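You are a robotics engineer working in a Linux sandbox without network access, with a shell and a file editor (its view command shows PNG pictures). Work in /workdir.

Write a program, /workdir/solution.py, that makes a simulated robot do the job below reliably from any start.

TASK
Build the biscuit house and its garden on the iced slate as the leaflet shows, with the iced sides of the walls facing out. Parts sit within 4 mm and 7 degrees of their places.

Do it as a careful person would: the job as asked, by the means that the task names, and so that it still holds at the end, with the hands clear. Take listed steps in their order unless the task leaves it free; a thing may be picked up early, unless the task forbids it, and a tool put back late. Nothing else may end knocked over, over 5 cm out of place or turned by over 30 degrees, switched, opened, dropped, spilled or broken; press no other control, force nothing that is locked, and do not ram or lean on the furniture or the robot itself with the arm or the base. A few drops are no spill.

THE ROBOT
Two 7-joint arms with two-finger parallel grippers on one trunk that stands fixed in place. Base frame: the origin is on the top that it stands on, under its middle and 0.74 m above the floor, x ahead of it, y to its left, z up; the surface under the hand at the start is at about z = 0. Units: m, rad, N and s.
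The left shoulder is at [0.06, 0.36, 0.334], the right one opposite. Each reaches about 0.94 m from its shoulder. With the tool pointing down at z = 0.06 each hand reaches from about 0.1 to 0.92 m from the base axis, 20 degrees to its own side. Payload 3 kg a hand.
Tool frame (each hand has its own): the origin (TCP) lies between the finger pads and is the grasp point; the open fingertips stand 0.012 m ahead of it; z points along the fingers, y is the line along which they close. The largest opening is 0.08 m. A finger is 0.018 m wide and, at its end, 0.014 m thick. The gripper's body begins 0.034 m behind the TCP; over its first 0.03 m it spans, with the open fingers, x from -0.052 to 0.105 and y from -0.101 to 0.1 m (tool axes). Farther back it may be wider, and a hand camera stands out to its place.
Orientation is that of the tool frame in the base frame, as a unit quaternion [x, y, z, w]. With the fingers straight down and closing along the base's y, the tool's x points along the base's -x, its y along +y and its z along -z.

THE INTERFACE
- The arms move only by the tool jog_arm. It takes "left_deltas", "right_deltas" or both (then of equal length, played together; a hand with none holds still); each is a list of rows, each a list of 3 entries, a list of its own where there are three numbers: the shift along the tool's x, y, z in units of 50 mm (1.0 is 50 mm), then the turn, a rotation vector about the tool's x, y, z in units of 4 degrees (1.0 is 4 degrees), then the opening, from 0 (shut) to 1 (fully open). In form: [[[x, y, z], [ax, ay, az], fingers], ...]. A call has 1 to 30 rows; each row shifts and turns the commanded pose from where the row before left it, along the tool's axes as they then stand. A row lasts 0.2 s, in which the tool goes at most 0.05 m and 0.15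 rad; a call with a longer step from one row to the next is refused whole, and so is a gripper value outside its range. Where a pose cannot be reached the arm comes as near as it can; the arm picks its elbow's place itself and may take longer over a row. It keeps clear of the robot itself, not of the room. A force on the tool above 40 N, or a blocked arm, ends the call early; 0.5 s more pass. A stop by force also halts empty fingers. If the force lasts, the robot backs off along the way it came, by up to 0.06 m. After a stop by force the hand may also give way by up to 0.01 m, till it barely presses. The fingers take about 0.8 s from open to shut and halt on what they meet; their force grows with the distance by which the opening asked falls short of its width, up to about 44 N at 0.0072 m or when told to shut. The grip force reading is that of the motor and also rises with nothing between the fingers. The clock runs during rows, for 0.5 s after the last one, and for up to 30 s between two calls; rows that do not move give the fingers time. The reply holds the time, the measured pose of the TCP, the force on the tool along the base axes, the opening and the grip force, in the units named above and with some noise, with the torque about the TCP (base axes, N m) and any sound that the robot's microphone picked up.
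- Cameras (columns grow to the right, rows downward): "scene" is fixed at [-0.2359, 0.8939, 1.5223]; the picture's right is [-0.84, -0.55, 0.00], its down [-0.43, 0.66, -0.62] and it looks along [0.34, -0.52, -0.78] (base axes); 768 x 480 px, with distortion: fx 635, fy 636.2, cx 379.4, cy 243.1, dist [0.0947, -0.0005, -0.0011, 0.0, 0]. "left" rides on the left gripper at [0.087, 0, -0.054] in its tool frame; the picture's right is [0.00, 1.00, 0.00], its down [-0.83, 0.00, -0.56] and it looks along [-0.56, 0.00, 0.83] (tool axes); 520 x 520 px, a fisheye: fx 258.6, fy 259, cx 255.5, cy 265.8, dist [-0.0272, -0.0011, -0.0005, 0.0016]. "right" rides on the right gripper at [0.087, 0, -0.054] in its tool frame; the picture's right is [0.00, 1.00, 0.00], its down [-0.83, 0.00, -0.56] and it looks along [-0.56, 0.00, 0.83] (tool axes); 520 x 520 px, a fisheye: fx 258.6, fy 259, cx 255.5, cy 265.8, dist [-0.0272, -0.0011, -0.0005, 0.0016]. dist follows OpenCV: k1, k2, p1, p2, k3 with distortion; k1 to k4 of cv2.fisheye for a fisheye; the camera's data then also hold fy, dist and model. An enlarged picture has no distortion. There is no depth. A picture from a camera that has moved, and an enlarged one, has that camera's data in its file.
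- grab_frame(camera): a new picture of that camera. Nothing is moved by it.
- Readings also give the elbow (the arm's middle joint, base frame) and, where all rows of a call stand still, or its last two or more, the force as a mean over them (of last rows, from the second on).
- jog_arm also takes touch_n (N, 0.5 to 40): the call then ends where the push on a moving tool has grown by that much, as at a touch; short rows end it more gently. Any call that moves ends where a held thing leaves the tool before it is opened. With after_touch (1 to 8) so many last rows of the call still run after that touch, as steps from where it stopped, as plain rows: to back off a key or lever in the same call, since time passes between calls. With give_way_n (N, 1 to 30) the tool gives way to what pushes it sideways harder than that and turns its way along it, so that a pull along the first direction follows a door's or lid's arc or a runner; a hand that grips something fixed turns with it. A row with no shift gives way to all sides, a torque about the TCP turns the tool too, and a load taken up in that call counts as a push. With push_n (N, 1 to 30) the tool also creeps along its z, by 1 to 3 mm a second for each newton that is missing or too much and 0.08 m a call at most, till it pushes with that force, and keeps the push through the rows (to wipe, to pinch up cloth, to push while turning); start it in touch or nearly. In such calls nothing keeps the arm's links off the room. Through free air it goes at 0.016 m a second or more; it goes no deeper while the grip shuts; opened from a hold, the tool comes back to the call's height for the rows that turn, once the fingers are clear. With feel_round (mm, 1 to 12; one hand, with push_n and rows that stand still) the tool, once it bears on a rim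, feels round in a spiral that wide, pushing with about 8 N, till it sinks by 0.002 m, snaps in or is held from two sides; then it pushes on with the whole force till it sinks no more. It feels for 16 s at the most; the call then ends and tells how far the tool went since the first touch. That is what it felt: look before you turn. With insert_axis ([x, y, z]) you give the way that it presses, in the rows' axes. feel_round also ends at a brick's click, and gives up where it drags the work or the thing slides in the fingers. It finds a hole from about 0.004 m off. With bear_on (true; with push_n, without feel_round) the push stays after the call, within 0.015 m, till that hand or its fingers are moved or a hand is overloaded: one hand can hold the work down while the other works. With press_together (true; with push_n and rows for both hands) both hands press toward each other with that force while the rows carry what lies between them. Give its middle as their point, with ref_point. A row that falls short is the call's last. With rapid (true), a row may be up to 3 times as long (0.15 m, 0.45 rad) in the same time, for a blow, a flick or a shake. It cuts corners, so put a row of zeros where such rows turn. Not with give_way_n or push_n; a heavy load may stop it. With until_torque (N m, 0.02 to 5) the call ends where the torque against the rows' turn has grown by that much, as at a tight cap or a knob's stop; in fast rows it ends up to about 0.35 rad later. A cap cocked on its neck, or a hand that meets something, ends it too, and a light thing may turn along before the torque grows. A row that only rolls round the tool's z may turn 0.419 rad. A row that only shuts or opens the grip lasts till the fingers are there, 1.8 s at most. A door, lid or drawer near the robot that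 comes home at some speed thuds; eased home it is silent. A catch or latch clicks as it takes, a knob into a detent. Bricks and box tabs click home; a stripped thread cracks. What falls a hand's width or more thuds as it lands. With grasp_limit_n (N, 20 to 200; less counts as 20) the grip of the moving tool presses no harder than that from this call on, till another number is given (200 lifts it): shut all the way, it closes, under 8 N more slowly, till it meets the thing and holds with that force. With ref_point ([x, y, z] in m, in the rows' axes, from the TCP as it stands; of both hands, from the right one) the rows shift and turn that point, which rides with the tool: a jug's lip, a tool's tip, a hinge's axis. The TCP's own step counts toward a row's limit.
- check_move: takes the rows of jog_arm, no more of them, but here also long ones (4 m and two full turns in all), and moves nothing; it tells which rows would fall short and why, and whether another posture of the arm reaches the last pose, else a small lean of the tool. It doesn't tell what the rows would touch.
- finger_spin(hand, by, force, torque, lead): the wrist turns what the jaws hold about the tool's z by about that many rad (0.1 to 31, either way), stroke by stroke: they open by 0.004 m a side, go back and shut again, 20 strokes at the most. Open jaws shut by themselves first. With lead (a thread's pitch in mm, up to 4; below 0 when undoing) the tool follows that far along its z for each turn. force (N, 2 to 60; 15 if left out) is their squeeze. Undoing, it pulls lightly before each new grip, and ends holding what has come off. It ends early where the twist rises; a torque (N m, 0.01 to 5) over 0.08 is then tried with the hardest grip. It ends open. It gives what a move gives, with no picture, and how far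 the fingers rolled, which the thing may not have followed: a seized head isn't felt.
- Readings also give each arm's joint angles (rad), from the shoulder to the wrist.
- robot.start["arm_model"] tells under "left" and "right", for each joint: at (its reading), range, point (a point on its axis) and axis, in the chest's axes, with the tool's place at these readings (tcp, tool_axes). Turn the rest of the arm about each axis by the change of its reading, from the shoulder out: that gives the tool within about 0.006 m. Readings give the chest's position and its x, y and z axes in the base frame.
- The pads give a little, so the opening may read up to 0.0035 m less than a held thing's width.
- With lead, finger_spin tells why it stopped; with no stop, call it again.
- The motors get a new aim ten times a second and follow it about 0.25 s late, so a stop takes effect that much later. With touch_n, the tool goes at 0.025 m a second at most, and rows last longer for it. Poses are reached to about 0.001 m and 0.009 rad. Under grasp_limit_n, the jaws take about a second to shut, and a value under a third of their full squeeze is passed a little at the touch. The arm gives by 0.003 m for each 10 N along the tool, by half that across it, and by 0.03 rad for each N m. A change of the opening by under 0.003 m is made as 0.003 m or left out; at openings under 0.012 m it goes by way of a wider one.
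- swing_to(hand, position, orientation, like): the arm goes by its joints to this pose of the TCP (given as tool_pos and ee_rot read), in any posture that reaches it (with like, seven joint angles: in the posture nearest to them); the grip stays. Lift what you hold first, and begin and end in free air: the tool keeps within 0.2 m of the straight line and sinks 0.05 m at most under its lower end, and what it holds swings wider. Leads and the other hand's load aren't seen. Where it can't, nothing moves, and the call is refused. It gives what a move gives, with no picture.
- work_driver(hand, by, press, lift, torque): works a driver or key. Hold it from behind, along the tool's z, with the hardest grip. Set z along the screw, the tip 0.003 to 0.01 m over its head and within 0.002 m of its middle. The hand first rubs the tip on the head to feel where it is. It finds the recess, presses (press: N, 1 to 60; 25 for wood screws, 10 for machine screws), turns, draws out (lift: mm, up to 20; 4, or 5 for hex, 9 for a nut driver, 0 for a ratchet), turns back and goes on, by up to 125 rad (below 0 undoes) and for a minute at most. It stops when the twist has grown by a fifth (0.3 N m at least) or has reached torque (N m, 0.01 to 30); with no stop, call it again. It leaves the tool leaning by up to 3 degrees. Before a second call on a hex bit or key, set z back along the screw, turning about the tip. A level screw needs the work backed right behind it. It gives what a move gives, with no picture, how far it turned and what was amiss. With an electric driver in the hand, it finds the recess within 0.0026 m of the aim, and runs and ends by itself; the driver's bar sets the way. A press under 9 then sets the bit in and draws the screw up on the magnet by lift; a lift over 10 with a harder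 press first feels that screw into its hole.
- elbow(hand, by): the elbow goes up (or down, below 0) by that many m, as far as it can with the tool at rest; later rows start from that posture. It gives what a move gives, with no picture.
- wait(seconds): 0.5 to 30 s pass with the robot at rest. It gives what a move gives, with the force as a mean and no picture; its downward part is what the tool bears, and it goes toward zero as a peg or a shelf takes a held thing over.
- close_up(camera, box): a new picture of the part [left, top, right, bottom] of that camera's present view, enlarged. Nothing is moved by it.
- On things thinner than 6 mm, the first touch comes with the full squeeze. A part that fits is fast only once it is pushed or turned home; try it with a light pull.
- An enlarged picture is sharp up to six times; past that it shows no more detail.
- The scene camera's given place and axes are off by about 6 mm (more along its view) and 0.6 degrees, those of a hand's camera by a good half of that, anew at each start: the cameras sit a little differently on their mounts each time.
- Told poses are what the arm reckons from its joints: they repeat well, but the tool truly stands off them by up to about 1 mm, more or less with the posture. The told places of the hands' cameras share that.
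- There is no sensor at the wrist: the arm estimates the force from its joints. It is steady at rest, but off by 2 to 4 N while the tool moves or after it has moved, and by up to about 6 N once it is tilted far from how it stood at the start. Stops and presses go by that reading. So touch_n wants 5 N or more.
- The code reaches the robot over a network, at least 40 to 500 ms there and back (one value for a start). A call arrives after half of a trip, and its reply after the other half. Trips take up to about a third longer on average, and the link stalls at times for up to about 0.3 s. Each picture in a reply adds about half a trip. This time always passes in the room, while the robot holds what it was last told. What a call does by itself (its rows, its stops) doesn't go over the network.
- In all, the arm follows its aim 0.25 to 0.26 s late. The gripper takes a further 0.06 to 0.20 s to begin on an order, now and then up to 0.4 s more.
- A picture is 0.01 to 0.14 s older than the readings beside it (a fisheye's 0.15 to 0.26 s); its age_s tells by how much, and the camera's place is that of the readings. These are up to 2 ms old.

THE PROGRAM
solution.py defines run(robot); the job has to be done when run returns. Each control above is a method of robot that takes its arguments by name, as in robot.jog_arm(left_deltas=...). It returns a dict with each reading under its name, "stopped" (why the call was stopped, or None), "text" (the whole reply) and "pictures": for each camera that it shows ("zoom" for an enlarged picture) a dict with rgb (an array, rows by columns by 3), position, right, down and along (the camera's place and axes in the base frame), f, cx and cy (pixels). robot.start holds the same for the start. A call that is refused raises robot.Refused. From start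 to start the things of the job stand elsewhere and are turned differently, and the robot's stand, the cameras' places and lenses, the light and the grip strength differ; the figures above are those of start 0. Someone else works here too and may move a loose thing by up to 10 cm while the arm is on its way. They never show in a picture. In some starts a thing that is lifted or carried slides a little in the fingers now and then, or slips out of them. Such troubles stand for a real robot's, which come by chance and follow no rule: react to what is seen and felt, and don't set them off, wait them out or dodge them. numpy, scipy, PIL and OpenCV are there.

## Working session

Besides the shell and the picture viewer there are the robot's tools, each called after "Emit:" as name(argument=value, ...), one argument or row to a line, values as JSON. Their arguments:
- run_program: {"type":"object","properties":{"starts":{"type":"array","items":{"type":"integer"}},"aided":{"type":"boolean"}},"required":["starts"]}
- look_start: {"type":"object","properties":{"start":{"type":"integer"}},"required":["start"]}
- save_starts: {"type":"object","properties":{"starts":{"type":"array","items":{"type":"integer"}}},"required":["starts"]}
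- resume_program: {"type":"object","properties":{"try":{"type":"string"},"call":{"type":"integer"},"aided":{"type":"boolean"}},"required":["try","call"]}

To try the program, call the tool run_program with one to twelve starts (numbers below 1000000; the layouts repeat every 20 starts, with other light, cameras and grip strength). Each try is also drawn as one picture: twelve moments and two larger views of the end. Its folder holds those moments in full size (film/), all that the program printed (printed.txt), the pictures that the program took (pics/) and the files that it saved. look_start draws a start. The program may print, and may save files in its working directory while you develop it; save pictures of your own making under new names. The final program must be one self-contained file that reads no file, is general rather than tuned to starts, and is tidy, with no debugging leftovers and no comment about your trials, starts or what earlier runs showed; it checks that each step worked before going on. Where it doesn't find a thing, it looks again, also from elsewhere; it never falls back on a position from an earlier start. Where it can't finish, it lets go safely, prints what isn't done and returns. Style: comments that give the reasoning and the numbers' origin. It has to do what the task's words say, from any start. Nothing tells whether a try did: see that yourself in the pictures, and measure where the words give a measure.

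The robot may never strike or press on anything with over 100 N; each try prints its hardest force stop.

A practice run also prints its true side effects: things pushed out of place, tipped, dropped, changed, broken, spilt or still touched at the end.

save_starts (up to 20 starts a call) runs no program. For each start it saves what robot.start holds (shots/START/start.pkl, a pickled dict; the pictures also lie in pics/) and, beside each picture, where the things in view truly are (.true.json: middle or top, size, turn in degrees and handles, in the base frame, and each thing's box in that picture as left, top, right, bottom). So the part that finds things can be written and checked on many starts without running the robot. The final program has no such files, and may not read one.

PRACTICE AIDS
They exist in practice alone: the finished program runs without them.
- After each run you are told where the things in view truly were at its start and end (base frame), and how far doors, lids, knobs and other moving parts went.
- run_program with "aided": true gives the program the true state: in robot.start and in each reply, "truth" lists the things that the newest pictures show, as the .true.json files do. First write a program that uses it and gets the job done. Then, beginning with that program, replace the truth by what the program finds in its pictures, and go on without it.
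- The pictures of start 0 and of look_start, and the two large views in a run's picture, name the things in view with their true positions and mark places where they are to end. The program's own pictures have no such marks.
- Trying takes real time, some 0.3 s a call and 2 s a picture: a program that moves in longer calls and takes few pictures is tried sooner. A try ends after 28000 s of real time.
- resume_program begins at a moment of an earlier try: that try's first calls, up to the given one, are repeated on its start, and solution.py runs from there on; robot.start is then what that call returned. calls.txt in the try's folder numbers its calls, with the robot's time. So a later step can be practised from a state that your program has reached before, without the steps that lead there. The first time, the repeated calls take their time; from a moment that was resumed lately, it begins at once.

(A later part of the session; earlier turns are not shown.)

```bash
cd /workdir && cat src/j_looking.py
```

```text
# ---------------------------------------------------------------- looking

SLATE_CORNERS = lattice([-SLATE_HALF[0], SLATE_HALF[0]], [-SLATE_HALF[1], SLATE_HALF[1]], [0, ICING_TOP])
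# The directions from which the left hand surveys its half of the bench; the right one mirrors them:
# target x and y, heading and pitch in degrees, distance.
OVERVIEW = (0.33, 0.0, -30, 78, 0.42)
BENCH_VIEWS = [(0.42, 0.27, 0, 58, 0.34), (0.36, 0.30, 90, 68, 0.36), (0.28, 0.40, -175, 72, 0.36),
               (0.38, 0.38, -80, 72, 0.36)]
GOOD_FIT, POOR_FIT = 0.33, 0.2      # see quality()
# What to expect of the slate in a view, given another one: each posture has its own error.
BETWEEN_POSTURES = [0.002, 0.002, 0.001, radians(0.15), radians(0.15), radians(0.3)]
# The pads fix a part along the line on which they close; it may slide and swivel between them.
IN_THE_FINGERS = [0.003, 0.001, 0.002, 0.02, 0.1, 0.04]
STAR_GIVE = 0.03        # the share by which a star may be narrower, along that line and across it


def alike(kind):
    """Until their icing has been looked at, the two gables are alike."""
    return DOOR_GABLE if kind is WINDOW_GABLE else kind


def slate_rims(slate):
    """The piped rims of grooves and sockets, which hide the foot of a part."""
    return SLATE_SOLIDS.at(slate).only(slice(1, None))


def swivelled(arm, degrees, pivot=PAD_END - 0.003):
    """The poses of the part in this hand after it has swivelled between the pads."""
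    return [arm.pose @ shift(z=pivot) @ turn(radians(a) * Y) @ shift(z=-pivot) @ inv(arm.grasp) for a in degrees]


def fit_held(kind, pose, pads, own, watched, slate, solids, looseness=1.0):
    """Fits a held part and the slate together, in the holding hand's view and the other one's.
    `slate` is as the other hand sees it. Gives the poses of both as the holding arm reckons, and
    how well the views agree with the part's."""
    spreads = np.array(BETWEEN_POSTURES + IN_THE_FINGERS + [STAR_GIVE if kind in STARS else 1e-6] * 2)
    if kind in STARS + [TIP]:
        spreads[11] = 0.15
    elif kind.colours == "biscuit":     # gripped by its faces, it lies flat on the pads
        spreads[[9, 11]] = 0.004
    spreads[6:12] *= looseness
    in_pads, hiding = inv(pads) @ pose, solids + slate_rims(slate)

    def poses(numbers):
        axes = turn(-yaw_of(inv(in_pads) @ turn(pi / 2 * Z)) * Z)
        squeezed = inv(axes) @ np.diag([*1 + numbers[12:], 1, 1]) @ axes
        S, P = slate @ nudge(numbers[:6]), pads @ nudge(numbers[6:12]) @ in_pads @ squeezed
        return S, P, slate @ inv(S) @ P

    def match(numbers, reach):
        S, P, seen = poses(numbers)
        return [match_slate(own, S, reach, solids + kind.solids.at(P)), match_part(kind, P, own, reach, hiding),
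                match_part(kind, seen, watched, reach, hiding)]

    offset = inv(slate) @ fit_slate(own, slate, solids + kind.solids.at(pose))[0]
    numbers = np.r_[offset[:3, 3], rotvec_of(offset), np.zeros(8)]
    numbers[6:] = best_guess(match(numbers, 0.007)[1:], lambda six: poses(np.r_[numbers[:6], six])[1:], spreads[6:])
    for reach in (0.002, 0.0013, 0.001):
        matches = match(numbers, reach)
        numbers = solve(lambda u: np.concatenate([softened(m.misses(T)) for m, T in zip(matches, poses(u))]),
                        spreads, numbers)
    S, P, seen = poses(numbers)
    note("  held", [(len(m.points), float(round(agreement([m], T), 2))) for m, T in zip(matches, (S, P, seen))],
         (numbers * np.array([1000] * 3 + [57.3] * 3 + [1000] * 3 + [57.3] * 3 + [100] * 2)).round(1).tolist())
    weights = [min(len(m.points), 20) + 1 for m in matches[1:]]     # a view may show next to nothing of it
    return S, poses(np.r_[numbers[:12], 0, 0])[1], np.average([agreement(matches[1:2], P), agreement(matches[2:], seen)],
                                                             weights=weights)


class Lookout:
    """Takes the pictures that tell where things are, and keeps the scene up to date."""

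    def __init__(self, arms, pilot):
        self.arms, self.pilot, self.scene = arms, pilot, pilot.scene
        self.is_watched = False

    def aim(self, arm, target, heading, pitch, distance):
        """Brings the camera to see the target from about this direction (in degrees)."""
        choices = [(abs(swerve) / 60 + steeper / 12 + 12 * farther,
                    viewpoint(arm, target, radians(heading + swerve), radians(pitch + steeper), distance + farther))
                   for swerve in (0, 15, -15, 30, -30, 60, -60) for steeper in (0, 8, 16) for farther in (0, 0.05)]
        arm.open_wide()
        if not self.pilot.go_to_one_of(arm, choices):
            return False
        arm.rest()
        return True

    def overview(self, arm):
        x, y, heading, pitch, distance = OVERVIEW
        if not self.aim(arm, np.array([x, y, 0]), heading * arm.side, pitch, distance):
            raise Trouble("the %s hand can't get over the bench" % arm.hand)
        return arm.snap()

    def bench_views(self, arm, swerve=0):
        views = []
        for x, y, heading, pitch, distance in BENCH_VIEWS:
            target = np.array([x, y * arm.side, 0])
            if self.aim(arm, target, (heading + swerve) * arm.side, pitch, distance):
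                views += [arm.snap(), arm.snap(disc(target, 0.17))]
        return views

    def calibrate(self, arm):
        """Calibrates the arm's camera on the slate; gives its views of the bench. Where the
        close views don't agree, the slate was moved in between, and it starts anew."""
        for _ in range(3):
            wide = self.overview(arm)
            slate = spot_slate(wide)
            close = [arm.snap(disc(slate[:3, 3], 0.15)) for heading in (-130, -40, 50)
                     if self.aim(arm, slate[:3, 3], heading * arm.side, 76, 0.33)]
            views = [wide] + self.bench_views(arm)
            slate = calibrate(arm.eye, close + views[:1] + views[1::2], slate)
            agreed = [agreement([match_slate(view, slate, 0.0015, Solids())], slate) for view in close]
            note("calibrated", arm.hand, np.round(agreed, 2), slate[:3, 3].round(4), round(math.degrees(yaw_of(slate)), 2))
            if len(agreed) > 1 and min(agreed) > 0.4:
                arm.eye.white, self.scene.slate = white_of(close, slate), slate
                return views
        raise Trouble("the slate was not found")

    def free_arms(self):
        return [arm for arm in self.arms if not arm.load]

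    def all_bench_views(self, swerve=0):
        return [view for arm in self.free_arms() for view in self.bench_views(arm, swerve)]

    def survey(self, places, views):
        """Finds the boards and the parts for these places anew: where they were before, anywhere
        on the bench, fallen in any way, and at last with more pictures from other sides."""
        scene = self.scene
        scene.read_bench(views)
        before = [part for part in scene.parts if not part.place]
        scene.parts = [part for part in scene.parts if part.place]
        missing, found = [alike(place.kind) for place in places], []

        def look(least, *candidates):
            for part in scene.find(missing, itertools.chain(*candidates), views, least):
                missing.remove(part.kind)
                found.append(part)

        look(GOOD_FIT, [(alike(part.kind), [slightly_turned(part.kind, part.pose)]) for part in before]
             or scene.likely_stances(missing, views))
        look(0.8 * GOOD_FIT, scene.likely_stances(missing, views), scene.fallen_stances(missing, views))
        if missing:
            views = views + self.all_bench_views(45)
            look(0.85 * POOR_FIT, scene.likely_stances(missing, views), scene.fallen_stances(missing, views),
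                 [(alike(p.kind), [slightly_turned(p.kind, scene.slate @ p.pose)]) for p in places[:3]])
        redness = {part: self.face_out(part, views) for part in found if part.kind in (DOOR_GABLE, WALL)}
        gables = sorted((part for part in redness if part.kind is DOOR_GABLE), key=redness.get)
        wanted = [place.kind for place in places]
        if WINDOW_GABLE in wanted and gables and (DOOR_GABLE not in wanted or redness[gables[0]] < 0.05):
            gables[0].kind = WINDOW_GABLE

    def face_out(self, part, views):
        """Turns a biscuit's frame so that the icing is on its -y side; gives the share of red there."""
        solids = self.scene.part_solids(part)
        shares, heights = decoration(part, views, solids)
        for side in (1, -1):
            arm = max(self.free_arms(), key=lambda arm: arm.side * part.middle[1])
            if np.ptp(shares.sum(1)) < 0.04 and self.aim(arm, part.middle, math.degrees(yaw_of(part.pose)) + 90 * side,
                                                         50, 0.26):
                views = views + [arm.snap(disc(part.middle, 0.08))]
                shares, heights = decoration(part, views, solids)
        note("icing", part.kind.name, shares.round(3).tolist(), (1000 * heights.ravel()).round(1))
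        # Where it lies bare side up, the icing is underneath. A wall's windows are above its middle.
        front = np.argmax(shares.sum(1) + 0.025 * part.pose[2, 1] * np.array([0.5, -0.5]))
        part.pose = part.pose @ turn(front * pi * Z)
        if part.kind is WALL and not part.is_upright and heights[front] < 0:
            part.pose = turned(WALL, part.pose, pi * Y)
        return shares[:, 1].max()

    def confirm(self, arm, part):
        """Measures a part from just above its grasp; tells whether it is still there."""
        kind = part.kind
        view = arm.snap(apply(part.pose, kind.mesh.points))
        solids = self.scene.part_solids(part) + kind.rack_under(part.pose)
        pose = search(kind, slightly_turned(kind, part.pose), lattice(steps(0.004, 0.002), steps(0.004, 0.002), [0]),
                      [view], solids)[1]
        tilt = 0.02 if part.is_upright else 0.1
        # That search can't tell how the tip's fine ribs are turned, nor one star of the tree from the next.
        guesses = (slightly_turned(kind, pose) if kind is TIP else [pose]) + [part.pose] * bool(part.place)
        pose, agreed = max((refine(kind, guess, [view], [0.002, 0.002, 0.0005, tilt, tilt, 0.1], solids)
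                            for guess in guesses), key=lambda fit: fit[1])
        rating = agreed / 2 if part.place else quality(kind, pose, agreed, [view], solids)
        note(" confirm", kind.name, round(rating, 2), round(agreed, 2), show(inv(part.pose) @ pose))
        keep("confirm", kind, pose, [view], solids)
        if rating > POOR_FIT:
            self.scene.lay(part, pose)
        return rating > POOR_FIT

    def post_watcher(self, arm, goal, postures):
        """Brings the other hand's camera to where it sees a part at its goal, and the slate,
        from another side than the holding hand's camera does."""
        watcher, target = arm.other, goal.middle
        tool = arm.kinematics.forward(postures[-1])[0][0]
        own_sight = unit(target - (tool @ arm.eye.mount)[:3, 3])
        hiding = self.scene.part_solids() + self.scene.room.above(0.03) + arm.bodies(postures[-1]) + MAST
        skin = apply(goal.pose, goal.kind.skin)
        rim = apply(self.scene.slate, slate_edges(Z)[0][::8])
        choices = []
        for heading, pitch, distance in itertools.product(around(18), (22, 30, 40, 52), (0.32, 0.40, 0.50, 0.62)):
            pose = viewpoint(watcher, target, heading, radians(pitch), distance)
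            camera = (pose @ watcher.eye.mount)[:3, 3]
            across = norm(np.cross(own_sight, unit(target - camera)))
            seen = (1 - hiding.hide(camera, skin).mean()) * (1 - hiding.hide(camera, rim).mean())
            cramped = 10 * max(0, 0.2 - pose[0, 3])         # beside the mast
            choices.append((5 * (1 - seen * across) + 3 * distance + abs(pitch - 30) / 100 + cramped, pose))
        watcher.open_wide()
        self.is_watched = self.pilot.go_to_one_of(watcher, choices, union(arm.bodies(joints) for joints in postures))
        note(" watcher", self.is_watched, show(inv(shift(*target)) @ shift(*watcher.pose[:3, 3])))
        watcher.rest()

    def both_views(self, arm, part):
        """The hand's own view and the watcher's, with the slate as the watcher sees it. Where the
        other hand has found no place to watch from, the own camera stands in for it."""
        scene, watcher = self.scene, arm.other if self.is_watched else arm
        watched = watcher.snap(np.r_[apply(scene.slate, SLATE_CORNERS), apply(part.pose, part.kind.skin)])
        slate, agreed = fit_slate(watched, scene.slate, scene.part_solids(part) + part.solids)
        note("  slate", round(agreed, 2), show(inv(scene.slate) @ slate))
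        if agreed < 0.35:
            keep("lost", part.kind, scene.slate, [watched], scene.part_solids(part) + part.solids)
            raise Trouble("the slate is not where it was")
        return arm.snap(), watched, slate

    def gauge(self, arm, is_known=True):
        """Measures where the part sits in the fingers, and where the slate is as this arm reckons.
        Gives both views, brought into line with that. Near its place much of the part is hidden,
        so a grasp that is known already gives way only to a fit that is clearly better."""
        part, kind = arm.load, arm.load.kind
        part.pose, pads = arm.pose @ inv(arm.grasp), arm.pose @ shift(z=PAD_MIDDLE)
        own, watched, seen_slate = self.both_views(arm, part)
        solids = self.scene.part_solids()

        def fit(guess, looseness, best=(None, None, -1)):
            new = fit_held(kind, guess, pads, own, watched, seen_slate, solids, looseness)
            return new if new[2] > best[2] + 0.07 else best

        best = fit(part.pose, 0.25 if is_known else 1)
        if is_known and best[2] < 0.85:
            best = fit(part.pose, 1, best)
        if best[2] < 0.65:
            # It may have slid, swivelled between the pads or, as a star, turned round its axis.
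            poses = [pose @ turn(radians(angle) * Z) for pose in swivelled(arm, range(-30, 31, 6), PAD_MIDDLE)
                     for angle in ((-15, 0, 15, 30) if kind in STARS else (0,))]
            shifts = lattice(steps(0.009, 0.003), [0], np.arange(-0.006, 0.016, 0.003)) @ pads[:3, :3].T
            best = fit(search(kind, poses, shifts, [own, watched], solids + slate_rims(seen_slate))[1], 1, best)
        slate, pose, agreed = best
        if agreed < 0.35 and arm.squeeze < FIRM:
            arm.lose()
        watched.told = slate @ inv(seen_slate) @ watched.told
        keep("gauge", kind, pose, [own, watched], solids + slate_rims(slate))
        self.scene.set_slate(slate)
        if agreed > 0.3:
            part.pose, arm.grasp = pose, inv(pose) @ arm.pose
        return [own, watched]

    def offered(self, giver):
        """The pose of the biscuit in this hand as the other arm sees and reckons it, and that arm's view."""
        kind, view = giver.load.kind, giver.other.snap()
        pose, agreed = max((refine(kind, guess, [view], [0.003] * 3 + [0.015] * 3, Solids())
                            for guess in swivelled(giver, range(-9, 10, 3))), key=lambda fit: fit[1])
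        note(" offered", round(agreed, 2), show(giver.grasp @ inv(giver.pose) @ pose))
        keep("offered", kind, pose, [view], Solids())
        return pose, view

    def gauge_aloft(self, arm):
        """Measures a wall that is held by its edges, which shows its face to the hand's own camera."""
        view, tips = arm.snap(), arm.pose @ shift(z=PAD_END - 0.003)
        guess = search(WALL, swivelled(arm, range(-32, 33, 4)), np.zeros((1, 3)), [view], Solids())[1]
        pose, agreed = refine(WALL, guess, [view], [0.003, 0.002, 0.002, 0.1, 0.15, 0.15], Solids(), frame=tips)
        note(" aloft", round(agreed, 2), show(inv(tips) @ pose @ arm.grasp @ inv(arm.pose) @ tips))
        keep("aloft", WALL, pose, [view], Solids())
        if agreed > 0.4:
            arm.grasp = inv(pose) @ arm.pose

    def is_upside_down(self, arm):
        """Has the other hand look under the wall in this one, for the height of its windows."""
        pose = arm.pose @ inv(arm.grasp)
        self.aim(arm.other, apply(pose, WALL.middle), math.degrees(math.atan2(pose[1, 1], pose[0, 1])), 15, 0.28)
        pose, view = self.offered(arm)
        note(" underneath", decoration(Part(WALL, pose), [view], Solids()))
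        return decoration(Part(WALL, pose), [view], Solids())[1][0] < 0

    def remeasure(self, part, place, views):
        """Fits a part at its place; tells whether it is there. Much of it is hidden there, so the fit
        starts from what the place allows: in a slot, a part can only lean."""
        kind, solids = part.kind, self.scene.part_solids(part) + slate_rims(self.scene.slate)
        seat = min((self.scene.slate @ place.pose @ turn(angle * Z) for angle in kind.turns),
                   key=lambda pose: apart(pose, part.pose)[1])
        spreads = [0.001, 0.0005, 0.0007, 0.04, 0.02, 0.01] if place.is_slot else [0.0015, 0.0015, 0.001, 0.02, 0.02, 0.08]
        spreads[5] *= 2 if kind in STARS else 1
        pose, agreed = refine(kind, seat, views, spreads, solids, frame=seat @ shift(z=0.005))
        if agreed < 0.8:
            loose = refine(kind, part.pose, views, [0.005] * 3 + [0.1, 0.1, 0.25], solids)
            note("  loose", round(agreed, 2), round(loose[1], 2), show(inv(seat) @ loose[0]))
            pose, agreed = loose if loose[1] > agreed + 0.15 else (pose, agreed)
        note(" remeasure", kind.name, round(agreed, 2), show(inv(seat) @ pose))
        keep("remeasure%d" % (1000 * place.pose[0, 3]), kind, pose, views, solids)
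        if agreed > 0.4:
            part.pose = pose
        return agreed > 0.4

    def measure_trunk(self, views, solids):
        """Follows the stick, which has 7 degrees of play in its socket. Its height is left free: in a
        single view, an error in that would pass for a lean."""
        stick, pivot = self.scene.trunk(), self.scene.slate @ shift(*SOCKET, (SEAT + SOCKET_TOP) / 2)
        solids = solids + self.scene.part_solids(stick) + SLATE_SOLIDS.at(self.scene.slate)
        leans = [pivot @ turn(lean) @ shift(z=(SEAT - SOCKET_TOP) / 2)
                 for lean in lattice(steps(0.12, 0.02), steps(0.12, 0.02), [0]) if norm(lean) < 0.14]
        old, new = (refine(STICK, guess, views, [0.0003, 0.0003, 0.003, 0.02, 0.02, 1e-6], solids, frame=pivot)
                    for guess in (max(leans, key=lambda pose: pose[:3, 2] @ stick.pose[:3, 2]),
                                  search(STICK, leans, np.zeros((1, 3)), views, solids)[1]))
        pose, agreed = new if new[1] > old[1] + 0.15 else old
        keep("stick", STICK, pose, views, solids)
        note(" stick", round(agreed, 2), (1000 * apply(inv(pivot) @ pose, (STICK_TOP - SEAT) * Z)).round(1))
        if agreed > 0.4:
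            stick.pose = pose

    def inspect(self, arm, part, place):
        """Measures a part that this hand has just let go of; tells whether it is there."""
        own, watched, slate = self.both_views(arm, part)
        watched.told = self.scene.slate @ inv(slate) @ watched.told
        if part.kind in STARS:
            self.measure_trunk([own, watched], Solids())
        return self.remeasure(part, place, [own, watched])

    def slate_views(self):
        """Close views of the slate from several sides, all brought into line with its pose in the
        scene. If they don't show it where it was, it is looked for from above."""
        scene, arms = self.scene, self.free_arms()
        for _ in range(3):
            fits, corners = [], apply(scene.slate, np.r_[SLATE_CORNERS, SLATE_CORNERS * [0.8, 0.8, 8]])
            for arm, heading in itertools.product(arms, (-130, -40, 30)[:4 - len(arms)]):
                if self.aim(arm, apply(scene.slate, 0.04 * Z), heading * arm.side, 52, 0.33):
                    view = arm.snap(corners)
                    fits.append((view, *fit_slate(view, scene.slate, scene.part_solids())))
            note(" slate views", [round(fit[2], 2) for fit in fits])
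            fits = [fit for fit in fits if fit[2] > 0.5]
            if len(fits) > 1:
                scene.set_slate(planar(*np.mean([fit[1][:2, 3] for fit in fits], 0), 0, yaw_of(fits[0][1])))
                for view, slate, _ in fits:
                    view.told = scene.slate @ inv(slate) @ view.told
                return [fit[0] for fit in fits]
            view = self.overview(arms[0])
            scene.set_slate(spot_slate(view))
            scene.set_slate(fit_slate(view, scene.slate, scene.part_solids())[0])
        raise Trouble("the slate was not found")
```

```bash
cd /workdir && sed -n 215,446p src/g_parts.py
```

```text
    shifts = lattice(steps(0.009, 0.003), steps(0.009, 0.003), [0])
    best = 0.0, stances[0][0]
    for rank, poses in enumerate(stances if views else []):
        score, pose = search(kind, poses, shifts, views, solids + kind.rack_under(poses[0]))
        for _ in range(0 if kind.is_loose else 2):      # a long part's spot may be far off along it
            score, pose = search(kind, slightly_turned(kind, pose), shifts, views, solids + kind.rack_under(pose))
        if score > max(0.12, 0.8 * best[0]):
            lift, tilt = (0.0005, 0.02) if pose[2, 2] > 0.999 else (0.005, 0.2)
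            for _ in range(1 if kind.is_loose or tilt < 0.1 else 2):
                pose, agreed = refine(kind, pose, views, [0.005, 0.005, lift, tilt, tilt, 0.1],
                                      solids + kind.rack_under(pose))
            rating = quality(kind, pose, agreed, views, solids + kind.rack_under(pose)) * (0.9 if rank else 1)
            best = max(best, (rating, pose), key=lambda fit: fit[0])
    return best


def decoration(part, views, solids):
    """The shares of icing and of red on a biscuit's front (first row) and back, and the icing's mean
    height over a wall's middle."""
    x, z = (a.ravel() for a in np.meshgrid(steps(0.033, 0.001), steps(0.018, 0.001)))
    rows = []
    for side in (-1, 1):
        points = apply(part.pose, WALL.middle + np.c_[x, np.full(x.size, side * 0.004), z])
        totals = np.array([0, 0, 0, 100.0])
        for view in views:
            facing = unit(view.position - part.middle) @ part.pose[:3, 1] * side
            if facing > 0.15:
                seen = view.sees(points, solids)
                white, red = (sample(view.likeness(name), view.project(points)) * seen for name in ("sugar", "red"))
                weight = facing * (0.001 / view.pixel_size(part.middle)) ** 2
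                totals += weight * np.array([white.sum(), red.sum(), white @ z, seen.sum()])
        rows.append(totals[:3] / [totals[3], totals[3], totals[0] + 1])
    return np.hsplit(np.array(rows), [2])


def find_boards(views):
    """The two boards that the parts come on, by their paler wood."""
    def pattern(x, y):
        inside = within(x, y, BOARD_HALF) & ~within(x, y, BOARD_HALF, -0.015)
        band = within(x, y, BOARD_HALF, 0.015) & ~within(x, y, BOARD_HALF)
        return inside / inside.sum() - band / band.sum()

    paler = evidence(views, "board", BOARD_TOP) - evidence(views, "table", BOARD_TOP)
    scores, yaws = match_pattern(paler, pattern, np.radians(np.arange(0, 180, 1.5)), 0.215)
    return [best_spot(np.where(side * BENCH[..., 1] > 0, scores, -1), yaws) for side in (1, -1)]


def find_table_edges(views, boards):
    """The y at which the table's wood ends, going outwards from the left and from the right board."""
    xs, ys = BENCH[:, 0, 0], BENCH[0, :, 1]
    is_wood = np.median(evidence(views, "table board wafer biscuit", 0.0)[(0.15 < xs) & (xs < 0.5)], 0) > 0.25
    return [side * np.min(side * ys[~is_wood & (side * (ys - board[1, 3]) > BOARD_HALF[1] + 0.03)], initial=0.66)
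            for side, board in zip((1, -1), boards)]


# ---------------------------------------------------------------- what stands where

class Part:
    def __init__(self, kind, pose):
        self.kind, self.pose = kind, pose
        self.place = None       # set once it sits at its place on the slate

    @property
    def middle(self):
        return apply(self.pose, self.kind.middle)

    @property
    def solids(self):
        return self.kind.solids.at(self.pose)

    @property
    def is_upright(self):
        return is_upright(self.pose)


def furniture(far, right):
    """The fixed things round the bench, measured from the boards' far edge and the table's right one."""
    return union([
        box((-1, 1), (-1, -0.009), (0, 0.109)), box((-1, 1), (-1, -0.07), (0, 0.28)),     # counter, things on it
        box((0.20, 1), (-1, 0.17), (0, 2)),                                               # wall
        box((0, 1), (-1, 0), (0.54, 2)), box((0.06, 1), (-1, -0.05), (0.42, 2)),          # shelves, brackets
        box((0.05, 0.25), (0.09, 0.24), (0, 0.045)), box((0.09, 0.25), (0.24, 0.33), (0, 0.045)),     # cloth
        box((0.010, 0.25), (0.33, 0.62), (0, 0.085)),                                     # basket
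        box((0, 0.1), (0.62, 1.07), (0, 0.305)).at(shift(0.035) @ turn(radians(31) * Y))  # leaflet
    ]).at(shift(far, right))


class Scene:
    """All that is known to stand on and round the bench."""

    def __init__(self, arms):
        # The arms' columns are 0.085 in radius, and the robot keeps its hands 0.025 away from them.
        self.columns = MAST + union(post(0.108, (0, 0.4)).at(shift(*arm.kinematics.shoulder[:2])) for arm in arms)
        self.slate, self.boards, self.racks, self.parts = None, [], Solids(), []
        self.first_views, self.first_solids = [], Solids()
        self.dead_ends = []     # the poses that an arm has failed to reach, each with that arm
        self.area = self.left_edge = None       # the spots of the bench where a part may lie, and its end
        # Until the bench has been seen, the hands stay high and away from its far side and its right.
        self.room = union([box((0, 1.2), 1.2, (-0.1, 0.13)), box((0.58, 1.2), 1.2, (0, 0.27)),
                           box(1.2, (-1.2, -0.54), (0, 0.28)), box((0.65, 1.2), (-1.2, -0.30), (0, 2)),
                           box((0.45, 1.2), (-1.2, -0.50), (0.54, 2))])

    def read_bench(self, views):
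        self.boards = find_boards(views)
        self.left_edge, right = find_table_edges(views, self.boards)
        self.room = furniture(max(board[0, 3] for board in self.boards) + BOARD_HALF[0], right)
        self.area = (self.room + self.columns.grown(-0.02)).distance(BENCH + 0.02 * Z) > 0
        self.area &= BENCH[..., 1] < self.left_edge
        self.room += box(1.2, 1.2, (-0.1, 0))

    def set_slate(self, pose):
        """What is built moves with the slate."""
        for part in self.parts:
            if part.place:
                part.pose = pose @ inv(self.slate) @ part.pose
        self.slate = pose

    def solids(self, without=None):
        """Everything but the part in a hand and the one given."""
        return union([self.room, self.racks] + [box(*BOARD_HALF, (0, BOARD_TOP)).at(b) for b in self.boards]
                     + ([] if self.slate is None else [SLATE_SOLIDS.at(self.slate)]) + [self.part_solids(without)])

    def part_solids(self, without=None):
        return union(part.solids for part in self.parts if part is not without)

    def trunk(self):
        """The stick, once it stands in its socket."""
        return next((part for part in self.parts if part.place and part.kind is STICK), None)

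    def floor(self, points):
        """The height of table, board or icing under a point, or under each of several."""
        tops = [(board, BOARD_HALF, BOARD_TOP) for board in self.boards] + [(self.slate, ICING_HALF, ICING_TOP)]
        return np.max([top * within(*apply(inv(pose), points).T[:2], half) for pose, half, top in tops], 0)

    def lay(self, part, pose):
        """Takes a measured pose. A tilt of a few degrees is noise or play in a rack, and so are a few
        millimetres between it and the floor. Of all poses that look the same, a part gets the most upright
        one; if it is round and lies, the one with a level y axis, to be gripped along that."""
        kind = part.kind
        if kind is ROLL:
            pose = turned(kind, pose, -math.atan2(pose[2, 1], pose[2, 2]) * X)
        elif kind in STARS + [STICK] and pose[2, 2] < -0.1:
            pose = turned(kind, pose, pi * X)
        part.pose = pose
        if part.is_upright:
            part.pose = planar(*part.middle, yaw_of(pose)) @ shift(*-kind.middle)
        elif kind.is_round:
            part.pose = pose @ turn(math.atan2(pose[2, 1], pose[2, 0]) * Z)
        points = apply(part.pose, kind.mesh.points)
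        over = (points[:, 2] - np.minimum(self.floor(points), self.floor(part.middle))).min()
        if over < 0.003 or abs(over - kind.rest) < 0.003:
            part.pose = raised(part.pose, kind.rest * (over >= 0.003) - over)

    def free_spots(self, part):
        """Level spots on the bench with the most room round them, where both hands work at ease.
        A wall or gable is too large for those; across a pair of rails, its edges are free all round."""
        solids, spots = self.solids(without=part) + self.columns, []
        if part.kind in PANELS:
            racks = self.racks.only((self.racks.halves == WALL.rack.halves).all(1))
            return sorted(racks.poses[:, :3, 3] + racks.halves * Z, key=lambda top: -solids.above(0.05).distance(top))
        radius = norm((apply(part.pose, part.kind.mesh.points) - part.middle)[:, :2], axis=1).max() + 0.015
        for point in lattice(np.arange(0.21, 0.47, 0.02), np.arange(-0.52, 0.53, 0.02), [0.0]):
            floors = set(self.floor(disc(point, radius)))
            point[2] = max(floors)
            low, high = solids.above(point[2] + 0.002).distance(point + np.outer([0.004, 0.06], Z))
            if len(floors) == 1 and point[2] < ICING_TOP and low > radius and point[1] + 2 * radius < self.left_edge:
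                spots.append((min(low, 0.07) + min(high, 0.15), tuple(point)))
        best = []
        for _, point in sorted(spots, reverse=True):
            if all(math.dist(point, other) > 0.07 for other in best):
                best.append(point)
        return best

    def likely_stances(self, kinds, views):
        """Where the colours seen on the bench suggest these parts, as (kind, stances)."""
        maps = {}
        for kind in dict.fromkeys(kinds):
            key = kind.colours, kind.slice + kind.rest + (BOARD_TOP / 2 if kind.is_loose else BOARD_TOP)
            if key not in maps:
                maps[key] = evidence(views, *key, [p for p in self.parts if p.kind.colours == kind.colours])
            # Any dark speck resembles the thin stick, while nothing else is as green as a star.
            count = sum(k.colours == kind.colours for k in kinds) + (15 if kind is STICK else 1 if kind in STARS else 3)
            for spot in likely_spots(kind, maps[key], self.area, count):
                at_step = len(set(self.floor(disc(spot[:3, 3], kind.radius + 0.006)))) > 1
                yield kind, stances_at(kind, raised(spot, self.floor(spot[:3, 3])), at_step)

    def fallen_stances(self, kinds, views):
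        """The same for parts that may lie in any way, even on other things."""
        heights = self.floor(BENCH).T.copy()
        skin = (self.racks + SLATE_SOLIDS.at(self.slate) + self.part_solids()).grown(-0.001).skin(0.002)
        np.maximum.at(heights.ravel(), np.ravel_multi_index(np.int32((skin - BENCH[0, 0]) / CELL + 0.5).T[:2],
                                                           heights.shape, "clip"), skin[:, 2])
        for kind in dict.fromkeys(kinds):
            for pose in fallen_poses(kind, evidence(views, kind.colours, LAYERS, self.parts), self.area, heights, 6):
                sides = [pose, turned(kind, pose, pi * Y)]
                if kind is ROOF:        # only its knob tells which side is which
                    sides = [max(sides, key=lambda side: share_of("red", apply(side, [KNOB * Z]), views))]
                yield kind, [[side] for side in sides[:2 if kind is FENCE else 1]]

    def remember(self, views):
        """Keeps what the bench was like before anything was taken: each upright part stood in its rack."""
        self.first_views, self.first_solids = views, self.part_solids()
        self.racks = union(part.kind.rack_under(part.pose) for part in self.parts
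                           if self.floor(part.middle) == BOARD_TOP)

    def is_background(self, part):
        """Whether the first views show something like this already, at a spot where no part was then."""
        views = [view for view in self.first_views if view.sees(part.middle[None])[0]]
        return (self.first_solids.distance(part.middle) > 0.01
                and search(part.kind, [part.pose], lattice(*[steps(0.002, 0.002)] * 3), views, self.first_solids)[0] > 0.3)

    def find(self, kinds, candidates, views, least):
        """Adds as many of these parts as it finds with at least this quality; a kind may come twice.
        The best fits choose first, so that no wall is taken for a piece of a gable, nor a small
        star for a large one."""
        taken = self.part_solids()
        fits = [(*examine(kind, stances, views, taken), kind) for kind, stances in candidates if kind in kinds]
        fits = [(rating / (1 + self.is_background(Part(kind, pose))), pose, kind) for rating, pose, kind in fits
                if rating > least]
        found, missing = [], list(kinds)
        for rating, pose, kind in sorted(fits, key=lambda fit: -fit[0]):
            part = Part(kind, pose)
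            # Any edge of a roof would pass for the stick.
            roofs = union(other.solids for other in self.parts if (kind, other.kind) == (STICK, ROOF)).grown(0.008)
            is_new = kind in missing and (self.part_solids(self.trunk()) + roofs).distance(part.middle) > 0.003
            note("fit", kind.name, round(rating, 2), pose[:3, 3].round(4), is_new and rating > least)
            if is_new and rating > least:
                self.lay(part, pose)
                found.append(part)
                missing.remove(kind)
                self.parts.append(part)
        return found
```

```bash
cd /workdir && cat /tmp/e.py; echo -----; cat dev/t80.py; echo ----; cat dev/lib.py; echo ----; sed -n 1,140p src/b_shapes.py
```

```text
import sys;sys.path.insert(0,'/workdir/dev')
import lib
from cases import *
lib.note=lambda *w:print('  ',*w,flush=True)
lib.show=lambda T:str(six(T).round(0))
for n in map(int,sys.argv[1:]):
    b,P,place,part=case(n,'031' if n>100 else '030' if n>=80 else '034');t=time.time()
    print(n,place.kind.name,six(part.pose).round(0))
    def grip(plan,p):
        b._p=p;b._plan=plan;return True
    def set_down(post,tool): b.scene.lay(b._p,tool@inv(b._plan.grasp))
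    def shove(p):
        plan,step=plan_shove(b.scene,b.arms,p)
        print('   SHOVE',step)
        if plan:
            p.pose=shift(*step)@p.pose
            if len(set(b.scene.floor(apply(p.pose,p.kind.mesh.points))))==1 or b.scene.floor(p.middle)>0:p.pose=lying_flat(p)
            b.scene.lay(p,p.pose)
        return bool(plan)
    done=[]
    b.grip=grip;b.lift=lambda a:0;b.set_down=set_down;b.shove=shove
    b.hand_over=lambda plan,place:plan;b.deliver=lambda plan,place:done.append(1)
    for i in range(6):
        try:b.fill(place)
        except Trouble as e:print('   T',e);break
        print('   t',round(time.time()-t),flush=True)
        if done:break
-----
import sys;sys.path.insert(0,'/workdir/dev')
import lib
from lib import *
out=[]
lib.note=lambda *w:out.append(' '.join(map(str,w[:5]))) if w[0] in('STAGE','DRAW') or w[0]=='PLAN' and w[3]>4 else 0
lib.show=lambda T:''
def true_builder(n):
    b=Builder(KinRobot(n));t=true_scene(n);t.columns=b.scene.columns;b.scene.__dict__.update(t.__dict__);return b
def mock(b):
    def grip(plan,p):
        b._p=p;b._plan=plan;plan.arm.pose=p.pose@plan.grasp;plan.arm.grasp=plan.grasp;return True
    def set_down(post,tool): b.scene.lay(b._p,tool@inv(b._plan.grasp))
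    def shove(p):
        plan,step=plan_shove(b.scene,b.arms,p)
        out.append('SHOVE %s %s %s'%(p.kind.name,plan and step.round(2)[:2],plan and (round(plan.cost,1),plan.width)))
        if plan:p.pose=shift(*step)@p.pose;b.scene.lay(p,p.pose)
        return bool(plan)
    def draw(p,h): out.append('draw?');return False
    def deliver(plan,place):
        p=b._p;p.pose=b.scene.slate@place.pose;p.place=place;place.part=p;place.is_done=True
    b.grip=grip;b.lift=lambda a:0;b.set_down=set_down;b.shove=shove;b.hand_over=lambda plan,place:plan;b.deliver=deliver
    for a in b.arms:
        def move(*poses,a=a,**k): a.pose=poses[-1];return True
        a.move=move
    def let_go(arm,o): b.scene.parts.pop()
    b.let_go=let_go
if __name__=='__main__':
  for n in map(int,sys.argv[1:]):
    b=true_builder(n);mock(b);t=time.time();out.clear()
    for i in range(40):
        if not(pl:=b.open_places()):break
        place=min(pl,key=lambda p:p.is_deferred)
        try:b.fill(place)
        except Trouble as e:
            out.append('T %s'%e);place.is_done=True
    print(n,round(time.time()-t),'; '.join(out).replace('np.float64','')[:500],flush=True)
----
import glob,pickle,json,os,sys,time,types
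import numpy as np
np.set_printoptions(precision=4,suppress=True,linewidth=170)
for _f in sorted(glob.glob('/workdir/src/*.py')): exec(compile(open(_f).read(),_f,'exec'),globals())
def start_of(n): return pickle.load(open(f'/workdir/shots/{n%20}/start.pkl','rb'))
def truth(n):
    al={}
    for f in glob.glob(f'/workdir/shots/{n%20}/pics/*.true.json'):
        for x in json.load(open(f))['things']: al[(x['name'],tuple(x['centre']))]=x
    return list(al.values())
def thaw(d,eye):
    v=View.__new__(View);v.__dict__.update(d);l=Lens.__new__(Lens);l.__dict__.update(d['lens']);v.lens=l
    b=Solids();b.__dict__.update(d['robot_bodies']);v.robot_bodies=b;v.eye=eye;return v
def load_survey(d):
    eyes={};out=[]
    for h,t,v in pickle.load(open(d+'/views.pkl','rb')):
        if h not in eyes:
            e=Eye.__new__(Eye);e.mount=inv(v['tool'])@v['told'];e.correction=np.eye(4);e.white=np.ones(3,np.float32);eyes[h]=e
        w=thaw(v,eyes[h]);w.lens.centre=w.lens.centre+(0 if w.lens.bend is None else np.array(FISHEYE_OFFSET));w.tag=t;w.hand=h;out.append(w)
    return out,eyes
SURVEYS=sorted(glob.glob('/workdir/runs/009_start*')+glob.glob('/workdir/runs/010_start*'))
def num(d): return int(d.split('start')[-1].split('_')[0].split('/')[0])
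def save(ims,cols=None,f='/workdir/pics/m.png'):
    ims=[np.uint8(np.clip(i,0,255)) for i in ims];ims=[np.dstack([i]*3) if i.ndim==2 else i for i in ims]
    cols=cols or len(ims);h=max(i.shape[0] for i in ims);w=max(i.shape[1] for i in ims)
    m=np.zeros((h*((len(ims)+cols-1)//cols),w*cols,3),np.uint8)
    for k,i in enumerate(ims):m[k//cols*h:k//cols*h+i.shape[0],k%cols*w:k%cols*w+i.shape[1]]=i
    cv2.imwrite(f,m[...,::-1])
def six(T): return np.r_[T[:3,3]*1000,np.degrees(rotvec_of(T))].round(2)
KINDS={'door gable':DOOR_GABLE,'round window gable':WINDOW_GABLE,'biscuit wall':WALL,'biscuit roof':ROOF,'wafer roll':ROLL,'chocolate stick':STICK,'large star biscuit':STARS[0],'medium star biscuit':STARS[1],'small star biscuit':STARS[2],'tiny star biscuit':STARS[3],'meringue tip':TIP,'sugar snowman':SNOWMAN,'biscuit fence':FENCE}
def true_parts(n):
    out=[]
    for x in truth(n):
        if x['name'] in KINDS:
            k=KINDS[x['name']];y=radians(x['yaw']+(90 if k is ROLL else 0));z=x['centre'][2]-x['size'][2]/2
            out.append((k,planar(*x['centre'][:2],z,y),x))
    return out
def calibrated(d):
    f=d+'/cal.pkl';vs,eyes=load_survey(d)
    if not os.path.exists(f):
        r={}
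        for h in HANDS:
            mine=[v for v in vs if v.hand==h]
            s=calibrate(eyes[h],[v for v in mine if v.tag in('mid','calz','b0','b1','b3')],spot_slate(mine[0]));r[h]=(eyes[h].correction,s)
        pickle.dump(r,open(f,'wb'))
    r=pickle.load(open(f,'rb'))
    for h in HANDS:
        eyes[h].correction=r[h][0];g=np.array([(x,y,ICING_TOP) for x in np.arange(.03,.06,.004) for y in np.arange(-.03,.08,.004)])
        eyes[h].white=white_of([v for v in vs if v.hand==h and v.tag=='calz'],r[h][1])
    return vs,eyes,r['left'][1]
def mask(v,k,T):
    m=np.zeros(v.rgb.shape[:2],np.uint8)
    for f in k.mesh.faces: cv2.fillPoly(m,[np.int32(v.project(apply(T,f))*8)],1,shift=3)
    return m

PAL={'biscuit':(200,80,0),'wafer':(255,255,0),'chocolate':(120,0,200),'green':(0,220,0),'meringue':(0,255,255),'sugar':(255,255,255),'red':(255,0,0),'board':(110,110,110),'table':(60,60,60)}
def classes(v): return sum(v.likeness(k)[...,None]*np.float32(c) for k,c in PAL.items())

def overlay(v,k,T,size=260,solids=Solids(),rad=None):
    c=v.project(apply(T,k.middle));r=(rad or k.radius*1.25)/v.pixel_size(apply(T,k.middle));sc=size/(2*r)
    M=np.float32([[sc,0,size/2-sc*c[0]],[0,sc,size/2-sc*c[1]]]);im=cv2.warpAffine(v.rgb,M,(size,size),flags=cv2.INTER_CUBIC)
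    m=match_part(k,T,v,.001,solids);P=outline(k,T,v)[0]
    for p in v.project(apply(T,P)): cv2.circle(im,tuple(np.int32((M@np.r_[p,1])*8).tolist()),6,(0,0,255),-1,shift=3)
    for p,e in zip((m.pixels+m.peaks[:,None]*m.normals)[m.found],m.misses(T)): cv2.circle(im,tuple(np.int32((M@np.r_[p,1])*8).tolist()),6,(0,255,0) if abs(e)<2.5 else (255,0,0),-1,shift=3)
    return im[::-1,::-1].copy()

class FakeRobot:
    def __init__(s,n): s.start=start_of(n)
def true_scene(n):
    T={x['name']:x for x in truth(n)};sc=Scene([])
    sc.left_edge=.57;g=T["door gable"];s=T['chocolate stick'];sl=T['iced slate']
    G=planar(*g['centre'][:2],0,radians(g['yaw']+90));S=planar(*s['centre'][:2],0,radians(s['yaw']+90))
    sc.boards=[G@shift(-.036,-.052),S@shift(-.1,.095)];sc.slate=planar(*sl['centre'][:2],0,radians(sl['yaw']))
    sc.room=furniture(max(b[0,3] for b in sc.boards)+.14,-.58 if g['centre'][1]<.33 else -.53 if n==15 else -.48)+box(1.2,1.2,(-.1,0))
    for k,P,x in true_parts(n):
        if k is ROOF:P[2,3]=.018
        if k is TIP and x['tilt']>45:P=shift(*x['centre'])@turn(-1.02*Z)@ALONG_X@shift(*-k.middle)
        sc.parts.append(Part(k,P));sc.racks+=k.rack.at(P)
    have=[p.kind for p in sc.parts]
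    for k,P in((TIP,S@shift(-.09,0,.01)),(SNOWMAN,G@shift(-.135,-.13,.01)),(STARS[3],S@shift(-.18,0,.01))):
        if k not in have and sc.part_solids().distance(P[:3,3]+.005*Z)>.02:sc.parts.append(Part(k,P))
    return sc

ALLK={k.name:k for k in KINDS.values()}
def kept(run,call,tag=''):
    f=sorted(glob.glob('/workdir/runs/%s*/k/%04d_%s*.pkl'%(run,call,tag)))[0]
    tag,name,pose,vs,sol=pickle.load(open(f,'rb'));out=[]
    for d in vs:
        e=Eye.__new__(Eye);e.__dict__.update(d['eye']);v=thaw(d,e);v.rgb=cv2.imdecode(d['rgb'],1);out.append(v)
    S=Solids();S.__dict__.update(sol);return ALLK[name],pose,out,S
def dots(im,M,px,col,r=6):
    for p in px:
        if abs(p).max()<3000: cv2.circle(im,tuple(np.int32((M@np.r_[p,1])*8).tolist()),r,col,-1,shift=3)
def rect(half,z,mid=(0,0),n=40):
    t=np.linspace(-1,1,n);o=np.ones(n);return np.c_[np.r_[np.c_[t,o],np.c_[t,-o],np.c_[o,t],np.c_[-o,t]]*half+mid,np.full(4*n,z)]
def crop(v,c,rad,size):
    p=v.project(c);r=rad/v.pixel_size(c);sc=size/(2*r);M=np.float32([[sc,0,size/2-sc*p[0]],[0,sc,size/2-sc*p[1]]])
    return cv2.warpAffine(v.rgb,M,(size,size),flags=cv2.INTER_CUBIC),M
def ov(run,call,tag='',size=520,rad=None):
    k,T,vs,S=kept(run,call,tag);return [overlay(v,k,T,size,S,rad) for v in vs]
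def ovs(run,call,slate=None,tag='',size=520,rad=None):
    k,T,vs,S=kept(run,call,tag);out=[]
    for v in vs:
        im=overlay(v,k,T,size,S,rad)[::-1,::-1].copy()
        if slate is not None:
            _,M=crop(v,apply(T,k.middle),rad or k.radius*1.25,size)
            m=match_slate(v,slate,.0007,S.only(S.poses[:,2,3]>.03)+k.solids.at(T));P=apply(slate,slate_edges(apply(inv(slate),v.position))[0])
            dots(im,M,v.project(P),(255,0,255));e=np.abs(m.misses(slate))<2;mp=(m.pixels+m.peaks[:,None]*m.normals)[m.found];dots(im,M,mp[e],(0,255,255));dots(im,M,mp[~e],(255,128,0))
        out.append(im[::-1,::-1])
    return out
def state(run,call=None):
    fs=sorted(glob.glob('/workdir/runs/%s*/k/*_state.pkl'%run));f=fs[-1] if call is None else [x for x in fs if int(x.split('/')[-1][:4])<=call][-1]
    return pickle.load(open(f,'rb'))
class KinRobot:
    class Refused(Exception): pass
    def __init__(s,n): s.start=start_of(n);s.swings=[]
def builder(run,call,n=None):
    d=state(run,call);b=Builder(KinRobot(num(run) if n is None else n));s=b.scene;P=[p for st in b.steps for p in st];K={p.kind.name:p.kind for p in P}
    for a,e,q in zip(b.arms,d['eyes'],d['joints']):a.eye.correction,a.eye.white=e;a.joints=q;a.pose=a.kinematics.forward(q)[0][0]
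    s.left_edge=.57;s.slate,s.boards,s.area=d['slate'],d['boards'],d['area'];s.racks=Solids();s.racks.__dict__.update(d['racks']);s.room=Solids();s.room.__dict__.update(d['room'])
    for p,x in zip(P,d['done']):p.part=x or None
    for nm,T,i in d['parts']:
        p=Part(K[nm],T);s.parts.append(p)
        if i is not None:p.place=P[i];P[i].part=p;P[i].is_done=True
    return b,P
def swing_stats(a,q0,q1):
    Q=np.linspace(q0,q1,25);t,sp=a.kinematics.forward(Q);o=a.other.bodies()
    skin=COARSE_BODY_SKIN@np.swapaxes(t[:,:3,:3],1,2)+t[:,None,:3,3]
    def c(S): return min(S.distance(skin).min(),(S.distance(sp[:,MOVING_LINKS])-RADII[MOVING_LINKS]).min())
    p=t[:,:3,3];return np.array([c(o),c(MAST),a.kinematics.self_clearance(t,sp).min(),norm(p-np.linspace(p[0],p[-1],25),axis=1).max(),min(p[0,2],p[-1,2])-p[:,2].min(),a.kinematics.slack(q1),np.abs(q1-q0).max()])
import re
def at_call(run,call):
    """Builder with the scene of the last fill and the joints at this call."""
    b,P=builder(run,call);A={a.hand:a for a in b.arms}
    for l in open('/workdir/runs/%s/trace.txt'%run):
        w=l.split()
        if int(w[0])>call:break
        a=A[w[4]];a.joints=np.array(re.findall(r'\[([^\]]*)\]',l)[1].split(),float);a.pose=a.kinematics.forward(a.joints)[0][0]
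    return b,P
def parts_of(arm,q,S):
    t,sp=arm.kinematics.forward(q);skin=COARSE_BODY_SKIN@np.swapaxes(t[:,:3,:3],1,2)+t[:,None,:3,3]
    return np.round([S.distance(skin).min(),(S.distance(sp[:,MOVING_LINKS])-RADII[MOVING_LINKS]).min()],3)
----

# ---------------------------------------------------------------- solids, for clearance and sight

class Solids:
    """Boxes and upright cylinders: a pose, half sizes and a flag for round ones each."""

    def __init__(self, poses=(), halves=(), rounds=()):
        self.poses = np.reshape(poses, (-1, 4, 4))
        self.halves = np.reshape(halves, (-1, 3))
        self.rounds = np.array(rounds, bool)

    def __add__(self, other):
        return Solids(np.r_[self.poses, other.poses], np.r_[self.halves, other.halves],
                      np.r_[self.rounds, other.rounds])

    def at(self, T):
        return Solids(T @ self.poses, self.halves, self.rounds)

    def grown(self, by):
        return Solids(self.poses, self.halves + by, self.rounds)

    def only(self, keep):
        return Solids(self.poses[keep], self.halves[keep], self.rounds[keep])

    def near(self, point, reach):
        return self.only(self.distances(point[None])[:, 0] < reach)

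    def beyond(self, point, reach):
        return self.only(self.distances(point[None])[:, 0] >= reach)

    def above(self, height):
        """The solids that reach higher than this."""
        return self.only(self.poses[:, 2, 3] + (np.abs(self.poses[:, 2, :3]) * self.halves).sum(1) > height)

    def _local(self, points):
        return (points - self.poses[:, None, :3, 3]) @ self.poses[:, :3, :3]

    def distances(self, points):
        """Signed distance of every point (columns) from every solid (rows)."""
        local = np.abs(self._local(points))
        local[self.rounds, :, 0] = np.hypot(local[self.rounds, :, 0], local[self.rounds, :, 1])
        local[self.rounds, :, 1] = 0
        over = local - self.halves[:, None]
        x, y, z = over[..., 0], over[..., 1], over[..., 2]
        out = np.sqrt(np.maximum(x, 0) ** 2 + np.maximum(y, 0) ** 2 + np.maximum(z, 0) ** 2)
        return out + np.minimum(np.maximum(np.maximum(x, y), z), 0)

    def distance(self, points):
        flat = np.reshape(points, (-1, 3))
        return self.distances(flat).min(0, initial=1.0).reshape(np.shape(points)[:-1])

    def hide(self, eye, points, grow=0.001):
        """Which points are hidden from the eye (slab test; the last 2 mm of a ray don't count)."""
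        start = self._local(eye[None])
        step = self._local(points - 0.002 * unit(points - eye)) - start + 1e-12
        half = self.halves[:, None] + grow
        a, b = (-half - start) / step, (half - start) / step
        enter, leave = np.minimum(a, b).max(2), np.maximum(a, b).min(2)
        return ((enter < leave) & (enter < 1) & (leave > 0)).any(0)

    def skin(self, spacing):
        """Points all over the solids' faces."""
        out = []
        for T, half, is_round in zip(self.poses, self.halves, self.rounds):
            axes = [np.linspace(-1, 1, int(2 * h / spacing) + 2) for h in half]
            grid = np.stack(np.meshgrid(*axes), -1).reshape(-1, 3)
            grid = grid[np.abs(grid).max(1) > 0.999]
            if is_round:
                grid[:, :2] /= np.maximum(norm(grid[:, :2], axis=1, keepdims=True), 1)
            out.append(apply(T, grid * half))
        return np.concatenate(out)


def box(x, y, z, is_round=False):
    """A box from its ranges; a single number r stands for -r to r."""
    spans = np.array([(-s, s) if np.isscalar(s) else sorted(s) for s in (x, y, z)], float)
    return Solids([shift(*spans.mean(1))], [np.diff(spans)[:, 0] / 2], [is_round])


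def post(radius, z):
    return box(radius, radius, z, True)


def union(solids):
    return sum(solids, Solids())


# The hand in its tool frame, measured on one hand with the other's camera. It lies within the
# robot's data (body from 0.034 behind the TCP, x -0.052 to 0.105, y +-0.101).
PALM = box(0.024, 0.101, (-0.034, -0.055)) + box(0.031, 0.102, (-0.055, -0.100))
HAND_BODY = union([
    PALM,
    box((-0.053, -0.024), 0.019, (-0.042, -0.084)),                             # box on its back
    box((0.074, 0.110), 0.016, (-0.046, -0.084)),                               # camera
    box((0.030, 0.075), 0.010, (-0.066, -0.100)),                               # camera stalk
    box(0.046, 0.095, (-0.100, -0.150))])                                       # flange
PAD_MIDDLE, PAD_END = 0.0035, 0.012     # the pads run from -0.005 to 0.012 along the tool
MAX_GAP = 0.08


def fingers(gap):
    """Both fingers: a pad 16 mm thick, then a shank that slants outwards."""
    steps = [(0.009, 0.0, 0.016, (-0.005, PAD_END)), (0.010, 0.008, 0.022, (-0.014, -0.005)),
             (0.011, 0.011, 0.027, (-0.034, -0.014))]
    return union(box(x, (side * (gap / 2 + a), side * (gap / 2 + b)), z)
                 for side in (1, -1) for x, a, b, z in steps)


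@functools.cache
def finger_skin(gap, spacing=0.004):
    return fingers(gap).skin(spacing)


BODY_SKIN = HAND_BODY.skin(0.009)
COARSE_BODY_SKIN = HAND_BODY.skin(0.035)


# ---------------------------------------------------------------- the parts

class Mesh:
    """Lofts (stacks of anticlockwise rings) with points along their edges, to predict outlines."""

    def __init__(self, lofts, spacing=0.002):
        self.faces = []
        for rings in map(np.array, lofts):
            self.faces += [rings[0][::-1], rings[-1]]
            for low, high in zip(rings, rings[1:]):
                self.faces += [np.array([low[i - 1], low[i], high[i], high[i - 1]])
                               for i in range(len(low))]
        edges = {}
        for face in self.faces:
            normal = unit(np.cross(face, np.roll(face, -1, 0)).sum(0))
            for a, b in zip(face, np.roll(face, -1, 0)):
                edges.setdefault(tuple(sorted([tuple(a), tuple(b)])), []).append(normal)
        rows = []
        for (a, b), normals in edges.items():
            a, b = np.array(a), np.array(b)
            n = max(1, round(norm(b - a) / spacing))
            rows += [[a + (b - a) * (i + 0.5) / n, unit(b - a), *normals] for i in range(n)]
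        self.points, self.tangents, self.normals_a, self.normals_b = np.swapaxes(rows, 0, 1)
```

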